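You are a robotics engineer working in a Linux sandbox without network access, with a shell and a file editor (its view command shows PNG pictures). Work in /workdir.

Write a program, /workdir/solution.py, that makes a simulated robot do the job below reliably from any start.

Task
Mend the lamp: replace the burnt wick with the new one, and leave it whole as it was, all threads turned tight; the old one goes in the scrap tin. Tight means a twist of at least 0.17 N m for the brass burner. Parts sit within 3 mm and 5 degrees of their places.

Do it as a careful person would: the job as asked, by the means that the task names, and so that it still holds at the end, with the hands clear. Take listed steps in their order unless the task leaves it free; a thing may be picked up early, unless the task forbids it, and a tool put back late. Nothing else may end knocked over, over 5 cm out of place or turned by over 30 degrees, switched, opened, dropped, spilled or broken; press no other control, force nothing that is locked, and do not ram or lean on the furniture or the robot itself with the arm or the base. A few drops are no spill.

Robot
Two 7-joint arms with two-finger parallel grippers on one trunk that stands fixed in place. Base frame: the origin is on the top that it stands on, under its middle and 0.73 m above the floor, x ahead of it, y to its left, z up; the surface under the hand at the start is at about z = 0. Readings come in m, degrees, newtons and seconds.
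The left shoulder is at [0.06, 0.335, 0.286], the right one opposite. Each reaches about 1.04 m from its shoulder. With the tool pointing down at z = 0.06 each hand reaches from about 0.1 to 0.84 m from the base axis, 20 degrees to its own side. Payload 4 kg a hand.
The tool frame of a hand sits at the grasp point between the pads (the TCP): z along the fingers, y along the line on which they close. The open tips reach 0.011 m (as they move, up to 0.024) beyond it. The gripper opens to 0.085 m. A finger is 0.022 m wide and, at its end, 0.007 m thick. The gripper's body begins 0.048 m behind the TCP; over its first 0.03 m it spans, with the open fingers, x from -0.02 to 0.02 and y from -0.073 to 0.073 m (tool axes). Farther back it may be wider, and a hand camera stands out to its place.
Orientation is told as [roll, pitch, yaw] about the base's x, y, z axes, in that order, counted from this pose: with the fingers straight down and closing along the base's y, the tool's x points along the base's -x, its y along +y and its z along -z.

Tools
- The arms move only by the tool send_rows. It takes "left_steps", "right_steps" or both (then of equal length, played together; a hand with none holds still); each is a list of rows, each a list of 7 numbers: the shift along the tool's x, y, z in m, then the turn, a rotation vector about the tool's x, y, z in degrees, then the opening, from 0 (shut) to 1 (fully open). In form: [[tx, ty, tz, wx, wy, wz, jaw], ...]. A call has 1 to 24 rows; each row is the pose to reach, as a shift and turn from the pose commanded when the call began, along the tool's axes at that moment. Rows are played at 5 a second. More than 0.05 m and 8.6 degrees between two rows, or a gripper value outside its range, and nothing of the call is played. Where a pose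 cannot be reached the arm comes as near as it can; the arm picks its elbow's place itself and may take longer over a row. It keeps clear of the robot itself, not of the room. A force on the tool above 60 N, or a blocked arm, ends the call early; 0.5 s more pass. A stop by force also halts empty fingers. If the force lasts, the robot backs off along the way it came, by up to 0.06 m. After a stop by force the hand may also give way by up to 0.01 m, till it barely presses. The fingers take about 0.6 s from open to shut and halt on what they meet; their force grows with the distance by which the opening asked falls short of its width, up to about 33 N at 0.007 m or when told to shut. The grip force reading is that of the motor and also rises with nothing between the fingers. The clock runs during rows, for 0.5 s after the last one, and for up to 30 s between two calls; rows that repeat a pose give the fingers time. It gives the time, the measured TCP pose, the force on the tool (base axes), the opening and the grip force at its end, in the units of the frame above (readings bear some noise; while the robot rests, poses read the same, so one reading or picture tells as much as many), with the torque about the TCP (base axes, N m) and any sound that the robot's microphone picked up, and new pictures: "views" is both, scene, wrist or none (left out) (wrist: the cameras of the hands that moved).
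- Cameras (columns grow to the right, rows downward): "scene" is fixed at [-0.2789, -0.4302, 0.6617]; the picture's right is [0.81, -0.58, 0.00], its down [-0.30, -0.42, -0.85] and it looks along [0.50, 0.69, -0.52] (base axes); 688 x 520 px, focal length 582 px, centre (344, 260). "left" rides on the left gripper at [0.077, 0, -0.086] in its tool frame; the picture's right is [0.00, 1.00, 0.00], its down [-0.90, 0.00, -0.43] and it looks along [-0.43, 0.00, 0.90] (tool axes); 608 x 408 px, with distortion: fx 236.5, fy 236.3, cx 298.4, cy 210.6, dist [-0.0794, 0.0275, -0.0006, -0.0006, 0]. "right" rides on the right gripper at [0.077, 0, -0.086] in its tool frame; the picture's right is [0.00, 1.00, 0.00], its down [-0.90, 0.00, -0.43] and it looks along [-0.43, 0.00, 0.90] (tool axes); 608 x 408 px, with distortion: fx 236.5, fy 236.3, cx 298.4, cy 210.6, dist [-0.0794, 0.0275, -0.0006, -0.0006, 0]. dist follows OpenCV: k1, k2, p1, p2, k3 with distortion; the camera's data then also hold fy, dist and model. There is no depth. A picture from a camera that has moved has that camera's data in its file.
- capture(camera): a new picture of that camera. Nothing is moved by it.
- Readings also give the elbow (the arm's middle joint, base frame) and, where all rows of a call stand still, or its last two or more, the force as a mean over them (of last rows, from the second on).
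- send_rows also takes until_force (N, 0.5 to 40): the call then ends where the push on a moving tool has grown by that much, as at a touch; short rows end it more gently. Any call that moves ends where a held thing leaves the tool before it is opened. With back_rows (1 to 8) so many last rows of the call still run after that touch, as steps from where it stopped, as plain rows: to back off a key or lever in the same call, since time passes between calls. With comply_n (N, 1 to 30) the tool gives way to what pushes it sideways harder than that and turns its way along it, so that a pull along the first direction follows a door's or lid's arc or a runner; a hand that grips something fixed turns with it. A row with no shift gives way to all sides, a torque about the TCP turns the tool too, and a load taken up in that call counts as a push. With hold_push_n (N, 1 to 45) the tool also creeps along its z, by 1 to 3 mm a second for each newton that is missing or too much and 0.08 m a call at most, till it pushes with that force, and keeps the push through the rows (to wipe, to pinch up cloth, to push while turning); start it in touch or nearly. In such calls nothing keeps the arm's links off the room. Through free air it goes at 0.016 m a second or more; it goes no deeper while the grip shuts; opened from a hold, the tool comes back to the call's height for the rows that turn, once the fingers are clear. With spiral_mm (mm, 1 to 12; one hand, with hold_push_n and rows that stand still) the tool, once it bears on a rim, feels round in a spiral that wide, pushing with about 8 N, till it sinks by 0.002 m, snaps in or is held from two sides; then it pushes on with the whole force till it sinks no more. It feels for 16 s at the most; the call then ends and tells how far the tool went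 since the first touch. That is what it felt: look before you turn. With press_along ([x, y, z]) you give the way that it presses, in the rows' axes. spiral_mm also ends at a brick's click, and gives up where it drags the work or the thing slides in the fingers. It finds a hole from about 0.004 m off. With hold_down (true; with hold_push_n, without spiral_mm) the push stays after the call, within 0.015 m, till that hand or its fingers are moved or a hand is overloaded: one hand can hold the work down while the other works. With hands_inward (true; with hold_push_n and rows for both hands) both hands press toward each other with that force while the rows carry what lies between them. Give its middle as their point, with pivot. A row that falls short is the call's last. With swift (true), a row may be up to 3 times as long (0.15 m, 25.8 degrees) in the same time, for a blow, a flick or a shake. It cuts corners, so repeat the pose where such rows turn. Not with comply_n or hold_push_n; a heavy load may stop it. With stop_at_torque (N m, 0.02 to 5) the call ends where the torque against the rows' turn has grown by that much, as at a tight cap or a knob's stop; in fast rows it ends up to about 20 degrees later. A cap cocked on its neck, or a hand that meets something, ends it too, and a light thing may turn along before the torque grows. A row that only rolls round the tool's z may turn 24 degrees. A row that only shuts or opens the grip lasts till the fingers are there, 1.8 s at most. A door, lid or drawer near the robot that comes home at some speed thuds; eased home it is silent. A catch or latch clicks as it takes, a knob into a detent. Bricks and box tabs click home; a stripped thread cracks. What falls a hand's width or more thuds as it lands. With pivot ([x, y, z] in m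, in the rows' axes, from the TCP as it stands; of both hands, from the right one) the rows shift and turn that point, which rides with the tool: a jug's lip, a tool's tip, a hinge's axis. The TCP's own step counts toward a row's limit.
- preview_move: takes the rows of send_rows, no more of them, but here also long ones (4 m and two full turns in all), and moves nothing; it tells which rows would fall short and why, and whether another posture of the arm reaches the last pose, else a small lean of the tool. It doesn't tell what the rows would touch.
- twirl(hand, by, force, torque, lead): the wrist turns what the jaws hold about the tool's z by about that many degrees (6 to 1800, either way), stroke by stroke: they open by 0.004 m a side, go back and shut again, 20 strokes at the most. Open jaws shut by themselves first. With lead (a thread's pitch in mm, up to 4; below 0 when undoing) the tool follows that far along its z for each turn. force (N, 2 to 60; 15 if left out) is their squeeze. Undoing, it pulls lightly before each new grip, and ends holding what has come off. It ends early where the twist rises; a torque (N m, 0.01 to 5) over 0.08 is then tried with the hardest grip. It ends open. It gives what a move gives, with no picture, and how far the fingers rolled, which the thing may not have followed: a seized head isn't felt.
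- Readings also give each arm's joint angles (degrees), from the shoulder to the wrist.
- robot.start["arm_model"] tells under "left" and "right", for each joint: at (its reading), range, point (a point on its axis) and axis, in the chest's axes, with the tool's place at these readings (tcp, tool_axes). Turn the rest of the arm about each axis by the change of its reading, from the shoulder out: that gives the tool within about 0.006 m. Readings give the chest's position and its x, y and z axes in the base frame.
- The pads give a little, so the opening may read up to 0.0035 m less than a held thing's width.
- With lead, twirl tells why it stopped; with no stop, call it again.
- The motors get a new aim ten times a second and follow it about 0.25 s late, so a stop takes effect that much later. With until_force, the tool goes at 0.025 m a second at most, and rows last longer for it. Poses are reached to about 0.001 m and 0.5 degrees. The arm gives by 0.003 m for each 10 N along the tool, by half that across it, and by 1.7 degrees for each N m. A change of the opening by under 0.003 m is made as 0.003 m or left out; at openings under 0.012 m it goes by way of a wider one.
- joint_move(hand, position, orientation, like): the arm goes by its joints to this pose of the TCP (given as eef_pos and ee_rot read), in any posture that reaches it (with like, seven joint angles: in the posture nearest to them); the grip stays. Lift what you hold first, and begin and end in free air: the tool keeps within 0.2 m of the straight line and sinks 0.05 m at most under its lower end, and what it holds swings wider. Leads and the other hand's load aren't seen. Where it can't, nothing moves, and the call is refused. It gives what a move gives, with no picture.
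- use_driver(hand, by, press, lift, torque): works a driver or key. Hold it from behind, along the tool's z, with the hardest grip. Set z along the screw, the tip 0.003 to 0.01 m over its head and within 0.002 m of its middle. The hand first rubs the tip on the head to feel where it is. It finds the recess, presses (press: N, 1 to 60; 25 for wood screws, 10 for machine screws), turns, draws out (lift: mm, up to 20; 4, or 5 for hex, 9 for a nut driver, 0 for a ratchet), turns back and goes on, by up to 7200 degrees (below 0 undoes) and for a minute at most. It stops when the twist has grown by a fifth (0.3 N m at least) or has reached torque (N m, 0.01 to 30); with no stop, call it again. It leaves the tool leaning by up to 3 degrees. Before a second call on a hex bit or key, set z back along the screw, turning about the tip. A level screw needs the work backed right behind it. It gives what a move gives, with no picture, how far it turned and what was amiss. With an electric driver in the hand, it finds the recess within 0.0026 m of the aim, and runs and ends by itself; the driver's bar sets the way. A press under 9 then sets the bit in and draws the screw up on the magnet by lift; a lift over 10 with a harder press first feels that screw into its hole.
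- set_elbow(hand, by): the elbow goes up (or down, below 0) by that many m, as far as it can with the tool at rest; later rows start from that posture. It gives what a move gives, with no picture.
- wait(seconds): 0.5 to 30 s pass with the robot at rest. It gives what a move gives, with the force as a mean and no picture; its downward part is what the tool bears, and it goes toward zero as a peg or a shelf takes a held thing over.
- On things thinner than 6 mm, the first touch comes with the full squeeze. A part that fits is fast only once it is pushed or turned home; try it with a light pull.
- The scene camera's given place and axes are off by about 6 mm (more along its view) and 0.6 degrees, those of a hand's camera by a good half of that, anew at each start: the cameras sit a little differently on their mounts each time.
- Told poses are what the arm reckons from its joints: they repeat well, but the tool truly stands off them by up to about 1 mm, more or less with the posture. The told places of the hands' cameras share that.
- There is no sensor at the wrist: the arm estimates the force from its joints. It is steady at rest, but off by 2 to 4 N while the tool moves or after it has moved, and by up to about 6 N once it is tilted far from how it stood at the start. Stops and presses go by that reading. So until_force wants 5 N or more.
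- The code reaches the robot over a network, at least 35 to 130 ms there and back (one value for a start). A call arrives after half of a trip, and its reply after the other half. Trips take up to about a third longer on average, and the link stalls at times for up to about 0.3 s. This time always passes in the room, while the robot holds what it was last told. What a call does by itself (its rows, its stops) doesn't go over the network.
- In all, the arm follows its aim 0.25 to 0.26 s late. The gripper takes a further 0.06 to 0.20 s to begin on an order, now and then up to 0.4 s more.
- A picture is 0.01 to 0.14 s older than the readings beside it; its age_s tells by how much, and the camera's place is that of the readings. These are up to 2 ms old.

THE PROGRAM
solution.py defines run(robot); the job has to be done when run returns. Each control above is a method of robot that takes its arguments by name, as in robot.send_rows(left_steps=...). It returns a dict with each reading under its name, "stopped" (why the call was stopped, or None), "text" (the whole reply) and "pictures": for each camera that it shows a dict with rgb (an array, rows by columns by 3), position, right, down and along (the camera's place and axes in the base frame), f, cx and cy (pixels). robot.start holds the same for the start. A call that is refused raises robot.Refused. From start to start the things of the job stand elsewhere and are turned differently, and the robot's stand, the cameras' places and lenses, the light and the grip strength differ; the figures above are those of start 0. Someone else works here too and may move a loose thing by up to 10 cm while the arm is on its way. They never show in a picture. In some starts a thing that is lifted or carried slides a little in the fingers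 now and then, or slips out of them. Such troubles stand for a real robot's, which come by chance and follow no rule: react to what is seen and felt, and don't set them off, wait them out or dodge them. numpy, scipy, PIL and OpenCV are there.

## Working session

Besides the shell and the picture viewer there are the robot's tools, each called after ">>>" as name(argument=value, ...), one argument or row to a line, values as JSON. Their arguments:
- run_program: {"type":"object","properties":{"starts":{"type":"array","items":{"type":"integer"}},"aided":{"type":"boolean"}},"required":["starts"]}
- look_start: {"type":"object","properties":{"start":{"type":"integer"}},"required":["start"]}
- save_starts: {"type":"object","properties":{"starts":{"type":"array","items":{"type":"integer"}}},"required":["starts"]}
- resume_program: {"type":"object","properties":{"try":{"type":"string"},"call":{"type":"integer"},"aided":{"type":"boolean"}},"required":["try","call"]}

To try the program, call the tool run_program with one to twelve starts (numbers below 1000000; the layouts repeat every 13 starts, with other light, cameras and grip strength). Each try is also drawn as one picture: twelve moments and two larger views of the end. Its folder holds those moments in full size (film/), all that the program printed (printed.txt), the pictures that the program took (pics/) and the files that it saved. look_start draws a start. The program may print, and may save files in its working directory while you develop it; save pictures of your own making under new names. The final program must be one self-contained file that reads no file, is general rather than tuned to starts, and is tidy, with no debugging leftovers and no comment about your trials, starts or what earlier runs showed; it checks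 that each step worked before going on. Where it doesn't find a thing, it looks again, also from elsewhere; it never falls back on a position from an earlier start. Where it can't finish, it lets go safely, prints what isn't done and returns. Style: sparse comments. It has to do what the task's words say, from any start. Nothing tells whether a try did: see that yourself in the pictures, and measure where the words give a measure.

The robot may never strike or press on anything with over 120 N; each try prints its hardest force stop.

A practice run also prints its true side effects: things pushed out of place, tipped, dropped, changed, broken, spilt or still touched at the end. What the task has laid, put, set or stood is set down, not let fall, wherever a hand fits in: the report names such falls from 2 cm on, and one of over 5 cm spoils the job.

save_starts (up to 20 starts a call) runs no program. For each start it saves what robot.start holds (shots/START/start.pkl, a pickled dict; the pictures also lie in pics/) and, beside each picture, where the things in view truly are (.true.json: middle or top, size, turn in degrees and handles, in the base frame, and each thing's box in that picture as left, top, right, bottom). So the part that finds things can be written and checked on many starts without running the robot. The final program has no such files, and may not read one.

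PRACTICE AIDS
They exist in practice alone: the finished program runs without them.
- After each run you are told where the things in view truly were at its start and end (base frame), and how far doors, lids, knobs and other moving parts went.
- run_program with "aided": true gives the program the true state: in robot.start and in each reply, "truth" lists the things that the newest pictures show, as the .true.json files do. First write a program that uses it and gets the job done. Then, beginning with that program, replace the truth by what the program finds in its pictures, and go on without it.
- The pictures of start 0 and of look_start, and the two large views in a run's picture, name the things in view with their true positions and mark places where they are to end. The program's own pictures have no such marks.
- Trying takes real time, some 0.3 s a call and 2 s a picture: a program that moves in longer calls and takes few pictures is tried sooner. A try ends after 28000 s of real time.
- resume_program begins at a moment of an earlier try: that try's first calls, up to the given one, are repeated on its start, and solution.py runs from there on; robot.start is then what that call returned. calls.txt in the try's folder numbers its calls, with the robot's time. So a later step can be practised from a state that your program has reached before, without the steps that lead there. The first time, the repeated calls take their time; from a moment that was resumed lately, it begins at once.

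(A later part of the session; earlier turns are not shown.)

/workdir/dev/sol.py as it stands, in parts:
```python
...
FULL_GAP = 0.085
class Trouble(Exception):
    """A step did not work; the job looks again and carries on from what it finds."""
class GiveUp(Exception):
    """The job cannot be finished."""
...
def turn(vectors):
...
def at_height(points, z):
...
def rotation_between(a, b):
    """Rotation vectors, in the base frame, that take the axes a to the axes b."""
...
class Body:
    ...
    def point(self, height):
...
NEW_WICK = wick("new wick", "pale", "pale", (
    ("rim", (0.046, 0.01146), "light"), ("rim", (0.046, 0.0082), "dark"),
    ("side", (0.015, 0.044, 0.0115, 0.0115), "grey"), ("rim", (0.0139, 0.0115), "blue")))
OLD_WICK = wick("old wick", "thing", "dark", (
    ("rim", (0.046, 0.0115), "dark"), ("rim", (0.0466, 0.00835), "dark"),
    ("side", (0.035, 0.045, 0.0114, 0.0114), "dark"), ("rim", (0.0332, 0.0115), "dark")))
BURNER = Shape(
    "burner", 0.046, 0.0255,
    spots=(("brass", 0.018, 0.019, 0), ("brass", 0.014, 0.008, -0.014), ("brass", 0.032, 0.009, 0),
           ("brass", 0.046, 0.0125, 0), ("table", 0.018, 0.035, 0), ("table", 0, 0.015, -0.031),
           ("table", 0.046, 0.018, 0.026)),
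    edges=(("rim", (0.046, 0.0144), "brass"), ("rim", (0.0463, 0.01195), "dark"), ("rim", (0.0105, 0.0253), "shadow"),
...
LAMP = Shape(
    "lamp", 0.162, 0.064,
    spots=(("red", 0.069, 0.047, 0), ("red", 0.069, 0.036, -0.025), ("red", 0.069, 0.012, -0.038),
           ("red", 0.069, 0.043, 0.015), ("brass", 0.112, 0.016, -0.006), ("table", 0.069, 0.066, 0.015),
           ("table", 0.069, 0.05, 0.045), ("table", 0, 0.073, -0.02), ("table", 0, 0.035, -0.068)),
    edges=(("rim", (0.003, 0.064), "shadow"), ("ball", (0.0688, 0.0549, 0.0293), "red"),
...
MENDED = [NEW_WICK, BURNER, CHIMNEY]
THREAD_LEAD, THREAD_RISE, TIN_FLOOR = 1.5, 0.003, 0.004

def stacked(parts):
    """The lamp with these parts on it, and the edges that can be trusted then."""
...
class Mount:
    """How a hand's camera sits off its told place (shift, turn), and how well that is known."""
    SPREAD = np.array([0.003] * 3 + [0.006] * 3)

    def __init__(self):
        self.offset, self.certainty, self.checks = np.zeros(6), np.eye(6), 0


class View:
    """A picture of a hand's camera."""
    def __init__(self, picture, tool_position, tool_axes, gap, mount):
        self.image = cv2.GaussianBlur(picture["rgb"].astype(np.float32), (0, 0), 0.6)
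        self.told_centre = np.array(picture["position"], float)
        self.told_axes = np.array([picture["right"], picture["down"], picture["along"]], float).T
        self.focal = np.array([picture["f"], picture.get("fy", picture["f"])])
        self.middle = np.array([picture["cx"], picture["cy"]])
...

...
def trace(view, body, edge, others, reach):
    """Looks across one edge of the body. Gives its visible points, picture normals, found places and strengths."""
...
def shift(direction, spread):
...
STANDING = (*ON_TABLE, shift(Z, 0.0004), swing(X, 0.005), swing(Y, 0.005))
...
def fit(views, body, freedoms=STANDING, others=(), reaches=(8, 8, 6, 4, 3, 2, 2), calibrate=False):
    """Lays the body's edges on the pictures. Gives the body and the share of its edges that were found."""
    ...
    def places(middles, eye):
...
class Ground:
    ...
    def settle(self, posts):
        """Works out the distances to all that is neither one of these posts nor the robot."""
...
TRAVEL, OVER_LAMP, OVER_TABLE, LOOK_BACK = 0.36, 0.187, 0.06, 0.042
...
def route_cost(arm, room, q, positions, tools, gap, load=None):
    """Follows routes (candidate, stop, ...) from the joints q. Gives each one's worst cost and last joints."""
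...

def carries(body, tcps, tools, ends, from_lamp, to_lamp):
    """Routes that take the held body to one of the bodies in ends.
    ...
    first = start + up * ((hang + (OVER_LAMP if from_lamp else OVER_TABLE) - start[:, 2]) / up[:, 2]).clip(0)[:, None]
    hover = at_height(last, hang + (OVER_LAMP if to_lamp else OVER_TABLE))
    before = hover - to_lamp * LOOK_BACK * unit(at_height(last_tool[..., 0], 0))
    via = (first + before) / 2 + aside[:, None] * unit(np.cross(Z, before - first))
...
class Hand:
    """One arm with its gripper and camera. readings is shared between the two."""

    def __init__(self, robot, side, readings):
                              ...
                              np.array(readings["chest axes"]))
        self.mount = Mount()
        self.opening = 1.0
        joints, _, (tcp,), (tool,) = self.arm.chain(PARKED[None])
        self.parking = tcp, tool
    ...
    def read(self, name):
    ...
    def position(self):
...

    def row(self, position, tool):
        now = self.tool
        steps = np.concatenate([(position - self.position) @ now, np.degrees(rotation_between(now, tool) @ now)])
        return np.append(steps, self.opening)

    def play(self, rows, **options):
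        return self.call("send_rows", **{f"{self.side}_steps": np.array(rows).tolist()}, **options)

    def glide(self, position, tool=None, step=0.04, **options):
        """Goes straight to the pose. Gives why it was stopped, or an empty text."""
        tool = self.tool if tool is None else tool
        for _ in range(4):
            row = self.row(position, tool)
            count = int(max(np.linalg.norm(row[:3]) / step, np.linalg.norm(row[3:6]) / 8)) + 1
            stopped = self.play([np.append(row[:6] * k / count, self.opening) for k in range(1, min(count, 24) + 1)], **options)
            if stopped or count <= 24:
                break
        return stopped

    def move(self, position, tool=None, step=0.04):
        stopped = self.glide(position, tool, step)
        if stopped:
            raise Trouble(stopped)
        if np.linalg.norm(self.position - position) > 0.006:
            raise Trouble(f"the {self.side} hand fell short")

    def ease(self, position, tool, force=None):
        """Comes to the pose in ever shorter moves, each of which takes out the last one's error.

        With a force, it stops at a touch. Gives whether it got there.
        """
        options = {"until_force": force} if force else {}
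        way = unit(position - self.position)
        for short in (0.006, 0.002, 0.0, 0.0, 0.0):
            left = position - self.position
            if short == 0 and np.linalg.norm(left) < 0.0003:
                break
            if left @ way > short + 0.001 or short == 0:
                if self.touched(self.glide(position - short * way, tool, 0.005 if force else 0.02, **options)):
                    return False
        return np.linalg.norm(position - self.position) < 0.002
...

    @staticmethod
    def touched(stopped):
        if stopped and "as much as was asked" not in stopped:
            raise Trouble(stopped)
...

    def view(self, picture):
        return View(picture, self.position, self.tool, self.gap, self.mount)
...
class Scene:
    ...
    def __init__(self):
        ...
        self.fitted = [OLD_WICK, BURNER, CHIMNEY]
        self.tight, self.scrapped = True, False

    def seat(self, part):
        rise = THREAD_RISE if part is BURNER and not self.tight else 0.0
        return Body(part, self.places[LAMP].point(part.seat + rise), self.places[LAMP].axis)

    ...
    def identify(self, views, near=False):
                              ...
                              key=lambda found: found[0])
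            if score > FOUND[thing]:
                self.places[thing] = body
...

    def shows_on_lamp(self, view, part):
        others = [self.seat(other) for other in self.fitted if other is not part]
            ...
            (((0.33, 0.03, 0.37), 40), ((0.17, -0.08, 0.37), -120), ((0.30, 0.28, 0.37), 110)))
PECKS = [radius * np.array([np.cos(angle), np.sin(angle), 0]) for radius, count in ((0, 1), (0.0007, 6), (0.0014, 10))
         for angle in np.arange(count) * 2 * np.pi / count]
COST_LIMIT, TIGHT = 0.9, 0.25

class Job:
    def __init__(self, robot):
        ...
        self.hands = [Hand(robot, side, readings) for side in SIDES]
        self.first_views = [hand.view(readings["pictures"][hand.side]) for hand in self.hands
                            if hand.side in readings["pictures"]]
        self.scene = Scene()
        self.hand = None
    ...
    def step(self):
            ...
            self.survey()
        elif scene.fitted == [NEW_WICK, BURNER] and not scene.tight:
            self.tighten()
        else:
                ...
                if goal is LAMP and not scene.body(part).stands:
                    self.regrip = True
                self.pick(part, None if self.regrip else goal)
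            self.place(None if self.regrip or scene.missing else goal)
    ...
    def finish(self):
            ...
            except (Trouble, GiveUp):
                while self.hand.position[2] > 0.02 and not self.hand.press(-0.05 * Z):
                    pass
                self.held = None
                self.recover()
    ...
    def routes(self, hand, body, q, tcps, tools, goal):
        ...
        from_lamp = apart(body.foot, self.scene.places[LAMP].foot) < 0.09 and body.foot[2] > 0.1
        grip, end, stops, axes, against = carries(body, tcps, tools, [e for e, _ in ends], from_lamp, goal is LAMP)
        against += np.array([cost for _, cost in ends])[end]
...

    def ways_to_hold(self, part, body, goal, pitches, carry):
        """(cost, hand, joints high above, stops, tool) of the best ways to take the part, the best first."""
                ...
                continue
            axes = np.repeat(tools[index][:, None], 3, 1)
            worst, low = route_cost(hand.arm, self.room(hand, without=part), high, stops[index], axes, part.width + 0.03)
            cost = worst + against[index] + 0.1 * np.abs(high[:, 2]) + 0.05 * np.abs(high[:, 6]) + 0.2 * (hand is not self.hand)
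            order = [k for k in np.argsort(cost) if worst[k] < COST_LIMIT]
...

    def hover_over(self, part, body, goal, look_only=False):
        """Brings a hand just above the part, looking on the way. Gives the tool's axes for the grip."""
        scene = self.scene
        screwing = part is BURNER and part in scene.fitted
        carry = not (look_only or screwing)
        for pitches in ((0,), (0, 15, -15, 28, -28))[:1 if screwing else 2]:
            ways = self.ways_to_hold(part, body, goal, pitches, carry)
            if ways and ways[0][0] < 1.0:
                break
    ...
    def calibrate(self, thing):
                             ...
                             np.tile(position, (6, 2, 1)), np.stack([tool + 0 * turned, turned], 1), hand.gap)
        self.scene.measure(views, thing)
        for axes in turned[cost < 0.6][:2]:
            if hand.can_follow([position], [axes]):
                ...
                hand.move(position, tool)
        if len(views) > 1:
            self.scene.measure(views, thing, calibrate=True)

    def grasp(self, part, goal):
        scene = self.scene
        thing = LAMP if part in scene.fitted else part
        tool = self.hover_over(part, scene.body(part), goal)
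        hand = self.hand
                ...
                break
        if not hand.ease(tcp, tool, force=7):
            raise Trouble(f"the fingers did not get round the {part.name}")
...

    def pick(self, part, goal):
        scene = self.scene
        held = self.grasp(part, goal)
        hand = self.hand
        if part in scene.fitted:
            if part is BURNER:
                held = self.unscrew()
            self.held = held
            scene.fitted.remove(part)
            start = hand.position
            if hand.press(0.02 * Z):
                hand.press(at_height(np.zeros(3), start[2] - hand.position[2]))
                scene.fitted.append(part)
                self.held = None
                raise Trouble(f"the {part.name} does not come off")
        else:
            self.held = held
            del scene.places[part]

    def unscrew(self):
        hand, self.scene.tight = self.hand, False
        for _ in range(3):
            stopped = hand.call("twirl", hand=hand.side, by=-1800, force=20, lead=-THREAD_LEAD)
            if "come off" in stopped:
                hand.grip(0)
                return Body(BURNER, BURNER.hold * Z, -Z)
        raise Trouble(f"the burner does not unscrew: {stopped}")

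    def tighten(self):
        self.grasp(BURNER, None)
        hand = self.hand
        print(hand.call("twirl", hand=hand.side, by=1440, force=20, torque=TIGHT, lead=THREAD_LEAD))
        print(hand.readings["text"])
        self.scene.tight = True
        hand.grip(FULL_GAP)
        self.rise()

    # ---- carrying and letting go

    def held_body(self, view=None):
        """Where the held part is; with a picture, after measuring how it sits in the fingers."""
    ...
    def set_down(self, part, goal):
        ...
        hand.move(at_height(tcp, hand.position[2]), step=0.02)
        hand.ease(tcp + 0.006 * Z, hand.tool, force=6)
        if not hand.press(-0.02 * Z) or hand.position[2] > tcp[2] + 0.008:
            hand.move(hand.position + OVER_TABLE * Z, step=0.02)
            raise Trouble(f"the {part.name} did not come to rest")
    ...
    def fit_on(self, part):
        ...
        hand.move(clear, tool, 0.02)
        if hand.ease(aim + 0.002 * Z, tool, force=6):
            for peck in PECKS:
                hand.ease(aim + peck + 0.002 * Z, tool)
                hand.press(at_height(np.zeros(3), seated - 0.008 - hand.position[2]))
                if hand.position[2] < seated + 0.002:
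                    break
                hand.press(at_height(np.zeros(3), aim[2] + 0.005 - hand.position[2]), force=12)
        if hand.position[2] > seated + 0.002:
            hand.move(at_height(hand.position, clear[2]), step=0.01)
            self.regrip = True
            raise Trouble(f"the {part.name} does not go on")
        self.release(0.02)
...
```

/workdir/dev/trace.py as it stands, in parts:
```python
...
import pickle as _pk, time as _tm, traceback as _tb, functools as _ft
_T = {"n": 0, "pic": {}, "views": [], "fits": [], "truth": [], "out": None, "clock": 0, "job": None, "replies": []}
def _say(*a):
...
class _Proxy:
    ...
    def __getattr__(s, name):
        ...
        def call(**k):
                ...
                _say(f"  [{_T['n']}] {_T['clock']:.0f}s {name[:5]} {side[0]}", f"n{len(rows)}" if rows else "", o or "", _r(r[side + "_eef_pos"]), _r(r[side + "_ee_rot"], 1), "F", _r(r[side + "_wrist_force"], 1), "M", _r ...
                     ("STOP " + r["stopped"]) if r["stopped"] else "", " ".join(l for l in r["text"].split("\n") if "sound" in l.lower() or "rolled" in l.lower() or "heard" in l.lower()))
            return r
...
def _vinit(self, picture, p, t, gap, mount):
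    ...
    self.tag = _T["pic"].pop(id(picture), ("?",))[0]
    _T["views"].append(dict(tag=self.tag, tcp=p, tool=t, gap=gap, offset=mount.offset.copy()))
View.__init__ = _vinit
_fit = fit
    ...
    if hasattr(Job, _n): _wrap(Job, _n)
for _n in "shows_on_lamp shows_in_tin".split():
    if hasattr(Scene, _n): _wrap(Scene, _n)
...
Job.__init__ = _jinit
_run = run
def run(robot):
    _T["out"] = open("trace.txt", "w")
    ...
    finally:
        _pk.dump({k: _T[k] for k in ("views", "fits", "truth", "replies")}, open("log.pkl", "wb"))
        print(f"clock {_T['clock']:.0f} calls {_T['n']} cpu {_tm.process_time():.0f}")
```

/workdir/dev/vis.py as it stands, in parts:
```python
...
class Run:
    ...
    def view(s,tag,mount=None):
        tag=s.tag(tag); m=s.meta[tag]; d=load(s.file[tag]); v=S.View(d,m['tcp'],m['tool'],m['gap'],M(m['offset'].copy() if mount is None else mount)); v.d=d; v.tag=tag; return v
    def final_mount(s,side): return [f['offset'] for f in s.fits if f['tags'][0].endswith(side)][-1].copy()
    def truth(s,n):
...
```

```bash
cd /workdir && cat >> dev/t13.py <<'EOF'
i=0
for t,m in R.meta.items():
    n=int(t.split('_')[0])
    if not t.endswith('left') or C.get(n) is None: continue
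    if i<34: print(t,m['tcp'].round(3),np.degrees(np.arctan2(-m['tool'][1,0],-m['tool'][0,0])).round(0),out[i,:6],(m['tool']@out[i,:3]))
    i+=1
EOF
python3 dev/t13.py | tail -34
```

```text
007_left [0.22 0.16 0.42] -0.0 [ 0.08  1.27  0.29 -0.06  0.06 -0.01] [-0.08  1.27 -0.29]
010_left [0.19 0.14 0.42] 90.0 [-1.55  0.52  0.08 -0.05 -0.09 -0.08] [-0.52  1.55 -0.08]
013_left [0.28 0.1  0.42] 150.0 [-0.95 -0.72 -0.25  0.03 -0.06 -0.  ] [-0.45  1.1   0.24]
119_left [0.18 0.16 0.36] 135.0 [-1.24 -0.12  0.22  0.05 -0.11 -0.05] [-0.79  0.96 -0.22]
121_left [0.18 0.17 0.21] 135.0 [-1.03 -0.37  0.12 -0.05 -0.01 -0.05] [-0.47  0.99 -0.12]
124_left [0.17 0.16 0.21] 70.0 [-0.87  0.8   0.05 -0.07 -0.04 -0.06] [-0.45  1.09 -0.05]
128_left [0.18 0.17 0.21] -160.0 [-0.28 -1.1  -0.04  0.13 -0.01 -0.09] [-0.63  0.94  0.05]
130_left [0.17 0.17 0.21] 135.0 [-1.1  -0.76 -0.12 -0.03 -0.12 -0.17] [-0.24  1.31  0.13]
137_left [0.18 0.17 0.16] 135.0 [-1.34 -0.51 -0.36 -0.03 -0.14 -0.06] [-0.59  1.3   0.35]
142_left [0.17 0.17 0.22] 135.0 [-1.29 -0.66 -0.14  0.   -0.04 -0.06] [-0.45  1.38  0.15]
147_left [ 0.13 -0.1   0.1 ] 135.0 [-1.32 -0.56  0.1  -0.04 -0.08 -0.08] [-0.54  1.33 -0.1 ]
151_left [ 0.13 -0.1   0.1 ] 135.0 [-1.13 -0.49  0.03  0.02 -0.05 -0.09] [-0.46  1.14 -0.03]
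156_left [0.36 0.1  0.1 ] 95.0 [-1.39  0.47  0.02  0.06 -0.12 -0.12] [-0.59  1.34 -0.02]
170_left [0.22 0.16 0.42] 0.0 [ 0.21  1.2   0.01 -0.11  0.11 -0.01] [-0.21  1.2  -0.01]
173_left [0.19 0.14 0.42] 90.0 [-1.29  0.58 -0.25 -0.1  -0.09 -0.06] [-0.58  1.3   0.25]
176_left [0.28 0.1  0.42] 150.0 [-1.05 -0.62 -0.23  0.   -0.08 -0.06] [-0.6   1.07  0.23]
192_left [0.36 0.1  0.36] 120.0 [-1.33 -0.27  0.13 -0.02 -0.1  -0.08] [-0.43  1.29 -0.13]
194_left [0.36 0.1  0.09] 120.0 [-1.41  0.13  0.01 -0.01 -0.05  0.03] [-0.82  1.15 -0.01]
197_left [0.36 0.1  0.09] 55.0 [-0.39  0.84  0.12 -0.13  0.01 -0.02] [-0.46  0.81 -0.12]
201_left [0.36 0.1  0.09] -175.0 [-0.43 -1.28  0.01  0.12 -0.02  0.01] [-0.54  1.23 -0.01]
203_left [0.36 0.1  0.09] 120.0 [-0.66 -0.06 -0.24  0.   -0.1   0.02] [-0.28  0.6   0.24]
210_left [0.36 0.1  0.04] 120.0 [-1.14  0.11 -0.24 -0.06 -0.11 -0.01] [-0.67  0.92  0.24]
214_left [0.36 0.1  0.1 ] 120.0 [-1.32 -0.02  0.26 -0.08 -0.1  -0.01] [-0.63  1.15 -0.26]
219_left [ 0.13 -0.1   0.1 ] 120.0 [-1.42 -0.08  0.34 -0.06  0.03  0.01] [-0.64  1.27 -0.34]
223_left [ 0.13 -0.1   0.1 ] 120.0 [-1.27  0.04  0.22  0.03 -0.09 -0.01] [-0.67  1.08 -0.22]
228_left [0.36 0.11 0.1 ] 120.0 [-1.18 -0.2  -0.19  0.03 -0.07 -0.04] [-0.42  1.12  0.2 ]
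242_left [0.22 0.16 0.42] 0.0 [ 0.39  1.17  0.18 -0.06  0.13 -0.01] [-0.4   1.17 -0.18]
245_left [0.19 0.14 0.42] 90.0 [-1.05  0.38 -0.26 -0.11 -0.07 -0.04] [-0.39  1.05  0.26]
248_left [0.28 0.1  0.42] 150.0 [-1.21 -0.39 -0.33  0.09 -0.1  -0.07] [-0.85  0.95  0.33]
264_left [0.36 0.1  0.36] -180.0 [-0.77 -1.09  0.15  0.05 -0.04 -0.01] [-0.77  1.09 -0.15]
266_left [0.36 0.11 0.09] -180.0 [-0.84 -1.52  0.18  0.08 -0.09 -0.02] [-0.84  1.51 -0.18]
273_left [0.36 0.11 0.04] 180.0 [-0.47 -0.98  0.06  0.04 -0.08 -0.  ] [-0.47  0.98 -0.06]
277_left [0.36 0.11 0.1 ] 180.0 [-0.48 -0.99 -0.09  0.11 -0.09 -0.05] [-0.48  0.99  0.09]
282_left [ 0.13 -0.1   0.1 ] 180.0 [-0.67 -1.2   0.81  0.15 -0.14 -0.07] [-0.67  1.2  -0.81]
```

```bash
cd /workdir
cat > dev/t14.py <<'EOF'
from vis import *
np.set_printoptions(precision=2,suppress=True,linewidth=200)
res={k:[] for k in ('cam','told','cmd','mix')}
for name in ('016_start5','016_start12','016_start9','016_start2'):
    R=Run(name); cmd={}; C={}
    for n,nm,k,r in R.L['replies']:
        if nm=='capture': C[n]=cmd.get(k['camera'])
        if nm in('capture','preview_move'): continue
        side=k.get('hand') or ('left' if 'left_steps' in k else 'right')
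        if nm=='joint_move': cmd[side]=(np.array(k['position']),Rot.from_euler('xyz',k['orientation'],degrees=True).as_matrix()@S.DOWN); continue
        if nm!='send_rows' or r['stopped'] or side not in cmd: cmd.pop(side,None); continue
        row=np.array(k[side+'_steps'][-1]); p0,T0=cmd[side]; cmd[side]=(p0+T0@row[:3],T0@S.turn(np.radians(row[3:6])))
    obs=[]; offs={'left':[],'right':[]}
    for t,m in R.meta.items():
        d=json.load(open(R.file[t][:-3]+'json')); A=np.array([d['right'],d['down'],d['along']]).T; T=A@CAMR.T; offs[t.split('_')[1]].append(np.array(d['position'])-T@[0.077,0,-0.086]-m['tcp'])
    print(name,{s:(np.mean(o,0)*1e3,np.std(o,0)*1e3) for s,o in offs.items()})
    for f in R.fits:
        t=f['tags'][0]; n=int(t.split('_')[0])
        if len(f['tags'])>1 or f['held'] or f['support']<.35 or C.get(n) is None: continue
        m=R.meta[t]; d=json.load(open(R.file[t][:-3]+'json')); A=np.array([d['right'],d['down'],d['along']]).T; T=A@CAMR.T; p=np.array(d['position'])-T@[0.077,0,-0.086]
        top=f['end'][0]+f['end'][1]*SH[f['name']].height; loc=(top-p)@T
        obs.append((t,f['name'],m['tcp'],m['tool'],f['offset'],dict(cam=top,told=m['tcp']+m['tool']@loc,cmd=C[n][0]+C[n][1]@loc)))
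    for a,b in zip(obs,obs[1:]):
        if a[1]==b[1] and np.allclose(a[4],b[4]) and np.abs(a[3]-b[3]).max()<.03 and np.linalg.norm(a[2]-b[2])<.07 and np.linalg.norm(a[5]['cam']-b[5]['cam'])<.003:
            for k in ('cam','told','cmd'): res[k].append(a[5][k]-b[5][k])
            res['mix'].append((res['told'][-1]+res['cmd'][-1])/2)
for k,v in res.items(): print(k,len(v),np.std(v,0)*1e3/2**.5)
EOF
python3 dev/t14.py
```

```text
016_start5 {'left': (array([-0.54,  1.13,  0.01]), array([0.2 , 0.2 , 0.22])), 'right': (array([ 0.07, -1.29,  0.32]), array([0.23, 0.19, 0.2 ]))}
016_start12 {'left': (array([ 1.05, -0.08, -0.04]), array([0.2 , 0.18, 0.16])), 'right': (array([-1.23,  0.5 ,  0.31]), array([0.2 , 0.18, 0.18]))}
016_start9 {'left': (array([-0.98,  0.17, -0.19]), array([0.16, 0.21, 0.28])), 'right': (array([ 1.07, -0.44,  0.32]), array([0.17, 0.39, 0.18]))}
016_start2 {'left': (array([-0.1 , -0.72, -0.05]), array([0.2 , 0.17, 0.2 ])), 'right': (array([0.24, 1.01, 0.31]), array([0.25, 0.17, 0.19]))}
cam 54 [0.62 0.88 0.07]
told 54 [0.66 0.88 0.13]
cmd 54 [0.7  0.91 0.33]
mix 54 [0.67 0.88 0.18]
```

```bash
cd /workdir && sed -i "s/f\['support'\]<.35/f['support']<.5/; s/^for k,v in res.items.*/for k,v in res.items(): v=np.array(v); print(k,len(v),np.median(np.abs(v),0)*1.48e3\/2**.5, v.std(0)*1e3\/2**.5)/" dev/t14.py && python3 dev/t14.py | tail -4; python3 - <<'EOF'
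import pickle,json,numpy as np
from scipy.spatial.transform import Rotation as Rot
for i in range(0,33,4):
    st=pickle.load(open(f'/workdir/shots/{i}/start.pkl','rb'))
    o=[]
    for s in ('left','right'):
        if s not in st['pictures']: continue
        d=st['pictures'][s]; T=Rot.from_euler('xyz',st[s+'_ee_rot'],degrees=True).as_matrix()@np.diag([-1,1,-1.]); o.append((((np.array(d['position'])-st[s+'_eef_pos'])@T*1e3).round(1).tolist(),(np.array(d['along'])@T).round(3).tolist()))
    print(i,o)
EOF
```

```text
cam 34 [0.3  0.24 0.07] [0.29 0.39 0.08]
told 34 [0.47 0.14 0.18] [0.4  0.38 0.15]
cmd 34 [0.54 0.4  0.36] [0.47 0.49 0.41]
mix 34 [0.56 0.26 0.21] [0.41 0.4  0.23]
0 [([77.5, -0.3, -85.8], [-0.432, -0.0, 0.902]), ([75.8, 0.5, -86.3], [-0.432, -0.0, 0.902])]
4 [([76.5, -0.3, -83.6], [-0.43, 0.002, 0.903]), ([75.1, 0.6, -86.1], [-0.43, 0.001, 0.903])]
8 [([76.0, -0.4, -85.9], [-0.431, -0.002, 0.902]), ([77.8, 1.1, -86.4], [-0.43, -0.002, 0.903])]
12 [([75.6, -0.3, -85.9], [-0.43, -0.0, 0.903]), ([77.9, 0.5, -86.4], [-0.43, -0.0, 0.903])]
16 [([76.1, -1.0, -86.0], [-0.431, 0.003, 0.902]), ([78.0, 1.6, -86.1], [-0.431, 0.002, 0.902])]
20 [([76.9, 0.9, -85.9], [-0.432, -0.001, 0.902]), ([76.9, -1.3, -86.7], [-0.431, -0.002, 0.902])]
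24 [([75.7, -0.1, -86.1], [-0.428, -0.0, 0.904]), ([78.5, 0.6, -86.4], [-0.43, -0.0, 0.903])]
28 [([77.9, -0.2, -85.9], [-0.432, -0.0, 0.902]), ([75.5, -0.1, -86.5], [-0.431, -0.0, 0.902])]
32 [([77.9, -0.7, -85.9], [-0.43, -0.0, 0.903]), ([75.2, 0.6, -86.2], [-0.43, 0.0, 0.903])]
```

```bash
cd /workdir && python3 - <<'EOF'
import re
def sub(f,a,b,n=1):
    s=open(f).read(); assert s.count(a)>=1,(f,a); open(f,'w').write(s.replace(a,b) if n==0 else s.replace(a,b,n))
v='src/c_view.py'
sub(v,'''    """How a hand's camera sits off its told place (shift, turn), and how well that is known."""
    SPREAD = np.array([0.003] * 3 + [0.006] * 3)

    def __init__(self):
''','''    """Where a hand's camera is told to sit on the tool, how it sits off that (shift, turn), and how well this is known."""
    SPREAD = np.array([0.0035] * 3 + [0.006] * 3)

    def __init__(self, picture, tool_position, tool_axes):
        self.place = (picture["position"] - tool_position) @ tool_axes
        self.axes = tool_axes.T @ np.array([picture["right"], picture["down"], picture["along"]], float).T
''')
sub(v,'''        self.told_centre = np.array(picture["position"], float)
        self.told_axes = np.array([picture["right"], picture["down"], picture["along"]], float).T
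''','''        self.told_centre, self.told_axes = tool_position + tool_axes @ mount.place, tool_axes @ mount.axes
''')
h='src/f_hands.py'
sub(h,'''    """One arm with its gripper and camera. readings is shared between the two."""''','''    """One arm with its gripper and camera. readings is shared between the two; aim is the pose last commanded."""''')
sub(h,'''        self.mount = Mount()
        self.opening = 1.0
''','''        self.aim, self.opening = (self.position, self.tool), 1.0
        self.mount = Mount(self.picture(), *self.aim)
''')
s=open(h).read()
a=s.index('    def row(self'); b=s.index('    @staticmethod\n    def touched')
s=s[:a]+'''    def row(self, position, tool):
        start, axes = self.aim
        steps = np.concatenate([(position - start) @ axes, np.degrees(rotation_between(axes, tool) @ axes)])
        return np.append(steps, self.opening)

    def play(self, rows, **options):
        (start, axes), rows = self.aim, np.array(rows)
        stopped = self.call("send_rows", **{f"{self.side}_steps": rows.tolist()}, **options)
        self.aim = start + axes @ rows[-1, :3], axes @ turn(np.radians(rows[-1, 3:6]))
        if stopped or np.linalg.norm(self.aim[0] - self.position) > 0.005:
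            self.aim = self.position, self.tool
        return stopped

    def glide(self, position, tool=None, step=0.04, **options):
        """Goes straight to the pose. Gives why it was stopped, or an empty text."""
        tool = self.aim[1] if tool is None else tool
        for _ in range(4):
            row = self.row(position, tool)
            count = int(max(np.linalg.norm(row[:3]) / step, np.linalg.norm(row[3:6]) / 8)) + 1
            stopped = self.play([np.append(row[:6] * k / count, self.opening) for k in range(1, min(count, 24) + 1)], **options)
            if stopped or count <= 24:
                break
        return stopped

    def move(self, position, tool=None, step=0.04):
        stopped = self.glide(position, tool, step)
        if stopped:
            raise Trouble(stopped)
        if np.linalg.norm(self.position - position) > 0.006:
            raise Trouble(f"the {self.side} hand fell short")

    def feel(self, position, tool=None, force=6, step=0.004):
        """Goes slowly toward the pose till it meets something. Gives whether it did."""
        return self.touched(self.glide(position, tool, step, until_force=force))

    def level(self, z):
        """The commanded place, at another height."""
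        return at_height(self.aim[0], z)

    def roll(self, degrees, deeper=0.0, per_row=10, **options):
        """Turns about the tool's axis. Gives whether a rising twist stopped it."""
        count = int(np.ceil(abs(degrees) / per_row))
        rows = [[0, 0, deeper, 0, 0, degrees * k / count, self.opening] for k in range(count + 1)]
        return self.touched(self.play(rows, **options))

'''+s[b:]
s=s.replace('''if stopped and "as much as was asked" not in stopped:''','''if stopped and "asked" not in stopped:''')
s=s.replace('''        if stopped:
            raise Trouble(stopped)
        return True
''','''        self.aim = (position, tool) if np.linalg.norm(position - self.position) < 0.002 else (self.position, self.tool)
        if stopped:
            raise Trouble(stopped)
        return True
''')
a=s.index('    def view(self')
s=s[:a]+'''    def picture(self):
        return self.robot.capture(camera=self.side)["pictures"][self.side]

    def look(self):
        return View(self.picture(), self.position, self.tool, self.gap, self.mount)
'''
open(h,'w').write(s)

p='src/e_plan.py'
sub(p,'def carries(body, tcps, tools, ends, from_lamp, to_lamp):','def carries(body, tcps, tools, ends, from_lamp, goal):')
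sub(p,'(OVER_LAMP if to_lamp else OVER_TABLE))\n    before = hover - to_lamp * LOOK_BACK','(OVER_LAMP if goal is LAMP else OVER_TABLE))\n    before = hover - bool(goal) * LOOK_BACK')

g='src/g_scene.py'
sub(g,'''        self.tight, self.scrapped = True, False

    def seat(self, part):
        rise = THREAD_RISE if part is BURNER and not self.tight else 0.0
''','''        self.tight, self.loose, self.scrapped = True, False, False

    def seat(self, part):
        rise = THREAD_RISE if part is BURNER and self.loose else 0.0
''')
sub(g,'if score > FOUND[thing]:','if score > FOUND[thing] * (0.8 if near else 1):')

j='src/h_job.py'
sub(j,'''        self.first_views = [hand.view(readings["pictures"][hand.side]) for hand in self.hands
                            if hand.side in readings["pictures"]]
''','''        self.first_views = [hand.look() for hand in self.hands]
''')
sub(j,'COST_LIMIT, TIGHT = 0.9, 0.25','COST_LIMIT, STROKE, TIGHT = 0.9, 120, 0.22')
sub(j,'''        elif scene.fitted == [NEW_WICK, BURNER] and not scene.tight:
''','''        elif scene.fitted == [OLD_WICK, BURNER] and not scene.loose:
            self.unscrew()
        elif scene.fitted == [NEW_WICK, BURNER] and not scene.tight:
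''')
sub(j,'''                while self.hand.position[2] > 0.02 and not self.hand.press(-0.05 * Z):
                    pass
''','''                self.hand.feel(self.hand.level(0.02))
''')
sub(j,'from_lamp, goal is LAMP)','from_lamp, goal)')
sub(j,'def ways_to_hold(self, part, body, goal, pitches, carry):','def ways_to_hold(self, part, body, goal, pitches, carry, stroke=0):')
sub(j,'''            cost = worst + against[index]''','''            if stroke:
                turned = tools[index] @ turn(np.radians(stroke) * Z)
                twisting, far = route_cost(hand.arm, room, low, stops[index][:, [2, 2]], np.stack([tools[index], turned], 1), FULL_GAP)
                worst = np.maximum(worst, twisting)
            cost = worst + against[index]''')
sub(j,'''            axes = np.repeat(tools[index][:, None], 3, 1)
            worst, low = route_cost(hand.arm, self.room(hand, without=part), high''','''            axes, room = np.repeat(tools[index][:, None], 3, 1), self.room(hand, without=part)
            worst, low = route_cost(hand.arm, room, high''')
sub(j,'twisting, far =','twisting, _ =')
sub(j,'def hover_over(self, part, body, goal, look_only=False):','def hover_over(self, part, body, goal, stroke=0, look_only=False):')
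sub(j,'''        screwing = part is BURNER and part in scene.fitted
        carry = not (look_only or screwing)
        for pitches in ((0,), (0, 15, -15, 28, -28))[:1 if screwing else 2]:
            ways = self.ways_to_hold(part, body, goal, pitches, carry)
''','''        carry = not (look_only or stroke)
        for pitches in ((0,), (0, 15, -15, 28, -28))[:1 if stroke else 2]:
            ways = self.ways_to_hold(part, body, goal, pitches, carry, stroke)
''')
sub(j,'''        self.scene.measure(views, thing)
        for axes''','''        for axes''')
sub(j,'''        if len(views) > 1:
            self.scene.measure(views, thing, calibrate=True)
''','''        self.scene.measure(views, thing, calibrate=True)
''')
sub(j,'def grasp(self, part, goal):','def grasp(self, part, goal=None, stroke=0):')
sub(j,'self.hover_over(part, scene.body(part), goal)','self.hover_over(part, scene.body(part), goal, stroke)')
sub(j,'if not hand.ease(tcp, tool, force=7):','if hand.feel(tcp, tool, force=7):')
s=open(j).read()
a=s.index('    def pick(self'); b=s.index('    # ---- carrying and letting go')
s=s[:a]+'''    def pick(self, part, goal):
        scene = self.scene
        self.held = self.grasp(part, goal)
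        hand, start = self.hand, self.hand.aim[0]
        if part not in scene.fitted:
            del scene.places[part]
            return
        scene.fitted.remove(part)
        if hand.feel(start + 0.012 * Z, force=7) or scene.lamp_is_lifted(hand.look(), self.held_body()):
            hand.move(start, step=0.003)
            scene.fitted.append(part)
            self.held, scene.loose = None, scene.loose and part is not BURNER
            raise Trouble(f"the {part.name} does not come off")
        hand.move(hand.level(start[2] + 0.045), step=0.005)

    def take_anew(self, tool, rise):
        """Goes back for the next stroke, to where the burner has got to."""
        hand, scene = self.hand, self.scene
        hand.glide(hand.aim[0], tool)
        scene.measure([hand.look()], LAMP)
        hand.move(scene.places[LAMP].point(BURNER.seat + BURNER.hold + rise))
        hand.grip(0)
        if abs(hand.gap - BURNER.width) > 0.003:
            raise Trouble("a bad grip on the burner")

    def unscrew(self):
        """Each stroke bears down a little, so that the lamp does not turn along."""
        scene = self.scene
        self.grasp(BURNER, stroke=-STROKE)
        hand, tool, scene.tight = self.hand, self.hand.aim[1], False
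        for count in range(7):
            if count:
                self.take_anew(tool, min(count * STROKE / 360 * THREAD_LEAD, THREAD_RISE))
            hand.roll(-STROKE, 0.001 if count else 0.0018)
            hand.grip(BURNER.width + 0.018)
        scene.loose = True

    def tighten(self):
        """The twist is read as what the wrist loses when the fingers open."""
        scene = self.scene
        self.grasp(BURNER, stroke=STROKE)
        hand, tool, scene.loose = self.hand, self.hand.aim[1], False
        for count in range(16):
            if count:
                self.take_anew(tool, max(THREAD_RISE - count * STROKE / 360 * THREAD_LEAD, 0))
            if hand.roll(STROKE - 10, 0.0017, per_row=6, stop_at_torque=0.3):
                hand.roll(10, 0.001, per_row=2)
            twist = hand.read("moment")[2]
            hand.grip(BURNER.width + 0.018)
            print("twist", round(twist - hand.read("moment")[2], 2))
            if twist - hand.read("moment")[2] > TIGHT:
                scene.tight = True
                hand.move(hand.level(hand.position[2] + 0.06))
                view = hand.look()
                scene.measure([view], LAMP)
                scene.shows_on_lamp(view, BURNER)
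                return
        raise GiveUp("the burner does not get tight")

'''+s[b:]
a=s.index("        hand.ease(tcp + 0.006 * Z"); b=s.index("            hand.move(hand.position + OVER_TABLE")
s=s[:a]+'''        if not hand.feel(tcp - 0.012 * Z) or hand.position[2] > tcp[2] + 0.008:
'''+s[b:]
a=s.index("        if hand.ease(aim + 0.002 * Z"); b=s.index("            self.regrip = True\n            raise Trouble(f\"the {part.name} does not go on")
s=s[:a]+'''        for peck in PECKS:
            if hand.feel(aim + peck + 0.003 * Z, tool):
                break
            hand.feel(hand.level(seated - 0.008), step=0.0025)
            if hand.position[2] < seated + 0.002:
                break
            hand.move(hand.level(aim[2] + 0.004), step=0.005)
        if hand.position[2] > seated + 0.002:
            hand.move(hand.level(clear[2]), step=0.01)
'''+s[b:]
s=s.replace("for radius, count in ((0, 1), (0.0007, 6), (0.0014, 10))","for radius, count in ((0, 2), (0.0006, 6), (0.0013, 8))")
open(j,'w').write(s)
sub('src/b_shapes.py','THREAD_LEAD, THREAD_RISE, TIN_FLOOR = 1.5,','THREAD_LEAD, THREAD_RISE, TIN_FLOOR = 0.0015,')
sub(g,'''    def shows_on_lamp(''','''    def lamp_is_lifted(self, view, held):
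        lamp, _ = fit([view], replace(self.places[LAMP], shape=stacked(self.fitted)), (*STANDING, shift(Z, 0.01)), [held])
        return lamp.foot[2] > 0.005

    def shows_on_lamp(''')
t='dev/trace.py'
sub(t,'offset=mount.offset.copy()))\nView','offset=mount.offset.copy(), place=mount.place, axes=mount.axes))\nView')
sub(t,'_run = run\n','''_step = Job.step
def _jstep(self):
    s = self.scene; g = s.ground; B = lambda b: b and (b.shape.name, b.foot, b.axis)
    _T["states"].append(dict(n=_T["n"], places=[B(b) for b in s.places.values()], missing=[x.name for x in s.missing], fitted=[x.name for x in s.fitted], flags={k: v for k, v in vars(s).items() if isinstance(v, bool)},
        ground={k: np.packbits(getattr(g, k)) for k in ("empty", "covered", "top")}, held=B(self.held), regrip=self.regrip, hand=self.hand and self.hand.side,
        hands=[dict(aim=h.aim, opening=h.opening, mount=dict(vars(h.mount))) for h in self.hands], readings={k: v for k, v in self.hands[0].readings.items() if k not in ("pictures", "truth")}))
    _step(self)
Job.step = _jstep
_run = run
''')
sub(t,'"replies": []}','"replies": [], "states": []}')
sub(t,'"truth", "replies")}','"truth", "replies", "states")}')
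sub(t,'"shows_on_lamp shows_in_tin"','"shows_on_lamp shows_in_tin lamp_is_lifted"')
sub(t,'''("STOP " + r["stopped"])''','''("STOP " + r["stopped"].replace("the force on the tool changed by as much as was asked", "touch").replace("; the commanded pose is now the measured one", "").replace("stopped in ", ""))''')
x='dev/vis.py'
sub(x,'''v=S.View(d,m['tcp'],m['tool'],m['gap'],M(m['offset'].copy() if mount is None else mount))''','''v=S.View(d,m['tcp'],m['tool'],m['gap'],mount if isinstance(mount,S.Mount) else s.mount(tag,mount))''')
sub(x,'''    def final_mount(''','''    def mount(s,tag,offset=None):
        m=s.meta[s.tag(tag)]; o=S.Mount(load(s.file[s.tag(tag)]),m['tcp'],m['tool']); o.place=m.get('place',o.place); o.axes=m.get('axes',o.axes); o.offset=(m['offset'] if offset is None else offset).copy(); return o
    def job(s,n):
        "the Job as it was at the last step that began at or before call n"
        st=[x for x in s.L['states'] if x['n']<=n][-1]; B=lambda b:b and S.Body(SH[b[0]],b[1],b[2])
        class Rb:
            start=st['readings']; Refused=RuntimeError
            def capture(self,camera): return {'pictures':{camera:load(s.file['000_'+camera])}}
        j=S.Job(Rb()); c=j.scene; c.places={SH[b[0]]:B(b) for b in st['places']}; c.missing=[SH[x] for x in st['missing']]; c.fitted=[SH[x] for x in st['fitted']]; vars(c).update(st['flags'])
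        for k,v in st['ground'].items(): a=getattr(c.ground,k); a[:]=np.unpackbits(v)[:a.size].reshape(a.shape)
        c.ground.settle(c.posts()); j.held=B(st['held']); j.regrip=st['regrip']
        for h,d in zip(j.hands,st['hands']):
            h.aim,h.opening=d['aim'],d['opening']; vars(h.mount).update(d['mount'])
            if h.side==st['hand']: j.hand=h
        return j
    def final_mount(''')
EOF
grep -n "ease\|press(" src/*.py; python3 build.py dev/trace.py; python3 -m pyflakes dev/sol.py 2>/dev/null | head
```

```text
src/h_job.py:431:        body = self.release(0.012)
src/h_job.py:439:    def release(self, play):
src/h_job.py:468:        self.release(0.02)
```

>>> run_program(
  starts=[2,5,9,12,1,7],
  aided=true,
)

```text
start 2: the program ran to its end; ended at 611 s after 371 calls; force stops 0; side effects: none; picture: runs/019_start2/film.png
truly, at the start (base frame, m): oil lamp base middle [0.13, 0.139, 0.081], turned -127.0 degrees; new wick middle [0.169, -0.094, 0.023], turned -83.0 degrees; glass chimney middle [0.13, 0.139, 0.203], turned -127.0 degrees; brass burner middle [0.13, 0.139, 0.135], turned -127.0 degrees; burnt wick middle [0.13, 0.139, 0.143], turned -127.0 degrees; paraffin scrap top [0.135, -0.2, 0.004], turned -96.0 degrees; lamp leaflet middle [0.449, 0.289, 0.133], turned -105.0 degrees
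truly, at the end (base frame, m): oil lamp base middle [0.13, 0.14, 0.081], turned -141.0 degrees; new wick middle [0.129, 0.14, 0.143], turned 179.0 degrees; glass chimney middle [0.129, 0.14, 0.203], turned -124.0 degrees; brass burner middle [0.13, 0.14, 0.135], turned -15.0 degrees; burnt wick middle [0.131, -0.205, 0.027], turned -42.0 degrees; paraffin scrap top [0.135, -0.2, 0.004], turned -96.0 degrees
Trying again: stopped in row 1 (right hand): the held thing left the tool; the commanded pose is now the measured one
twist 0.02
twist 0.03
twist 0.02
twist -0.02
twist -0.04
twist 0.03
twist 0.61
The lamp is mended.
clock 611 calls 371 cpu 37

start 5: the program ran to its end; ended at 523 s after 317 calls; force stops 0; side effects: none; picture: runs/019_start5/film.png
truly, at the start (base frame, m): oil lamp base middle [0.176, 0.165, 0.081], turned -95.0 degrees; new wick middle [0.161, 0.056, 0.023], turned -25.0 degrees; glass chimney middle [0.176, 0.165, 0.203], turned -95.0 degrees; brass burner middle [0.176, 0.165, 0.135], turned -95.0 degrees; burnt wick middle [0.176, 0.165, 0.143], turned -95.0 degrees; paraffin scrap top [0.135, -0.1, 0.004], turned -96.0 degrees; lamp leaflet middle [0.41, 0.438, 0.133], turned -77.0 degrees
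truly, at the end (base frame, m): oil lamp base middle [0.177, 0.165, 0.081], turned -103.0 degrees; new wick middle [0.177, 0.165, 0.143], turned -33.0 degrees; glass chimney middle [0.177, 0.165, 0.203], turned -94.0 degrees; brass burner middle [0.177, 0.165, 0.135], turned 19.0 degrees; burnt wick middle [0.13, -0.106, 0.027], turned -94.0 degrees; paraffin scrap top [0.135, -0.1, 0.004], turned -96.0 degrees
twist 0.04
twist 0.03
twist -0.01
twist -0.03
twist -0.05
twist 0.02
twist 0.43
The lamp is mended.
clock 523 calls 317 cpu 29

start 9: the program ran to its end; ended at 567 s after 365 calls; force stops 0; side effects: none; picture: runs/019_start9/film.png
truly, at the start (base frame, m): oil lamp base middle [0.153, 0.079, 0.081], turned -129.0 degrees; new wick middle [0.048, -0.164, 0.023], turned -17.0 degrees; glass chimney middle [0.153, 0.079, 0.203], turned -129.0 degrees; brass burner middle [0.153, 0.079, 0.135], turned -129.0 degrees; burnt wick middle [0.153, 0.079, 0.143], turned -129.0 degrees; paraffin scrap top [0.178, -0.177, 0.004], turned -7.0 degrees; lamp leaflet middle [0.458, 0.258, 0.133], turned -84.0 degrees
truly, at the end (base frame, m): oil lamp base middle [0.154, 0.079, 0.081], turned -133.0 degrees; new wick middle [0.154, 0.08, 0.143], turned -21.0 degrees; glass chimney middle [0.154, 0.079, 0.203], turned 146.0 degrees; brass burner middle [0.154, 0.079, 0.135], turned 162.0 degrees; burnt wick middle [0.175, -0.175, 0.027], turned -129.0 degrees; paraffin scrap top [0.178, -0.177, 0.004], turned -6.0 degrees
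Trying again: the burner does not go on
Trying again: the burner is not seen on its seat
twist 0.0
twist 0.04
twist 0.04
twist 0.03
twist -0.04
twist 0.0
twist 0.47
The lamp is mended.
clock 567 calls 365 cpu 31

start 12: the program ran to its end; ended at 564 s after 369 calls; force stops 0; side effects: none; picture: runs/019_start12/film.png
truly, at the start (base frame, m): oil lamp base middle [0.141, 0.033, 0.081], turned -70.0 degrees; new wick middle [0.24, -0.162, 0.023], turned 161.0 degrees; glass chimney middle [0.141, 0.033, 0.203], turned -70.0 degrees; brass burner middle [0.141, 0.033, 0.135], turned -70.0 degrees; burnt wick middle [0.141, 0.033, 0.143], turned -70.0 degrees; paraffin scrap top [0.067, -0.148, 0.004], turned -2.0 degrees; lamp leaflet middle [0.462, 0.258, 0.133], turned -107.0 degrees
truly, at the end (base frame, m): oil lamp base middle [0.141, 0.033, 0.081], turned -70.0 degrees; new wick middle [0.141, 0.033, 0.143], turned 162.0 degrees; glass chimney middle [0.141, 0.033, 0.203], turned -70.0 degrees; brass burner middle [0.141, 0.033, 0.135], turned -39.0 degrees; burnt wick middle [0.071, -0.15, 0.027], turned -70.0 degrees; paraffin scrap top [0.067, -0.148, 0.004], turned -2.0 degrees
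Trying again: the new wick has moved
Trying again: the burner does not go on
Trying again: the burner is not seen on its seat
twist 0.17
twist -0.01
twist 0.07
twist -0.12
twist 0.0
twist 0.13
twist 0.52
The lamp is mended.
clock 564 calls 369 cpu 31

start 1: the program ran to its end; ended at 568 s after 366 calls; force stops 0; side effects: none; picture: runs/019_start1/film.png
truly, at the start (base frame, m): oil lamp base middle [0.245, 0.257, 0.081], turned -136.0 degrees; new wick middle [0.128, 0.081, 0.023], turned 145.0 degrees; glass chimney middle [0.245, 0.257, 0.203], turned -136.0 degrees; brass burner middle [0.245, 0.257, 0.135], turned -136.0 degrees; burnt wick middle [0.245, 0.257, 0.143], turned -136.0 degrees; paraffin scrap top [0.054, 0.191, 0.004], turned -69.0 degrees; lamp leaflet middle [0.342, 0.64, 0.133], turned -109.0 degrees
truly, at the end (base frame, m): oil lamp base middle [0.245, 0.256, 0.081], turned -136.0 degrees; new wick middle [0.246, 0.255, 0.143], turned 60.0 degrees; glass chimney middle [0.246, 0.255, 0.203], turned 34.0 degrees; brass burner middle [0.245, 0.256, 0.135], turned 27.0 degrees; burnt wick middle [0.054, 0.2, 0.027], turned -136.0 degrees; paraffin scrap top [0.054, 0.191, 0.004], turned -69.0 degrees
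twist 0.02
twist 0.04
twist 0.02
twist 0.04
twist 0.02
twist 0.03
twist 0.3
Trying again: the chimney does not go on
The lamp is mended.
clock 568 calls 366 cpu 33

start 7: the program ran to its end; ended at 498 s after 319 calls; force stops 0; side effects: none; picture: runs/019_start7/film.png
truly, at the start (base frame, m): oil lamp base middle [0.208, 0.181, 0.081], turned -126.0 degrees; new wick middle [0.016, 0.131, 0.023], turned -67.0 degrees; glass chimney middle [0.208, 0.181, 0.203], turned -126.0 degrees; brass burner middle [0.208, 0.181, 0.135], turned -126.0 degrees; burnt wick middle [0.208, 0.181, 0.143], turned -126.0 degrees; paraffin scrap top [0.135, -0.1, 0.004], turned -96.0 degrees; lamp leaflet middle [0.304, 0.513, 0.133], turned -76.0 degrees; scrap tin middle [0.135, -0.1, 0.013], turned -96.0 degrees
truly, at the end (base frame, m): oil lamp base middle [0.208, 0.182, 0.081], turned -127.0 degrees; new wick middle [0.208, 0.182, 0.143], turned -67.0 degrees; glass chimney middle [0.208, 0.182, 0.203], turned -126.0 degrees; brass burner middle [0.208, 0.182, 0.135], turned 1.0 degrees; burnt wick middle [0.134, -0.1, 0.027], turned -125.0 degrees; paraffin scrap top [0.135, -0.1, 0.004], turned -96.0 degrees
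twist 0.04
twist 0.0
twist -0.06
twist -0.08
twist -0.08
twist 0.04
twist 0.24
The lamp is mended.
clock 498 calls 319 cpu 29
```

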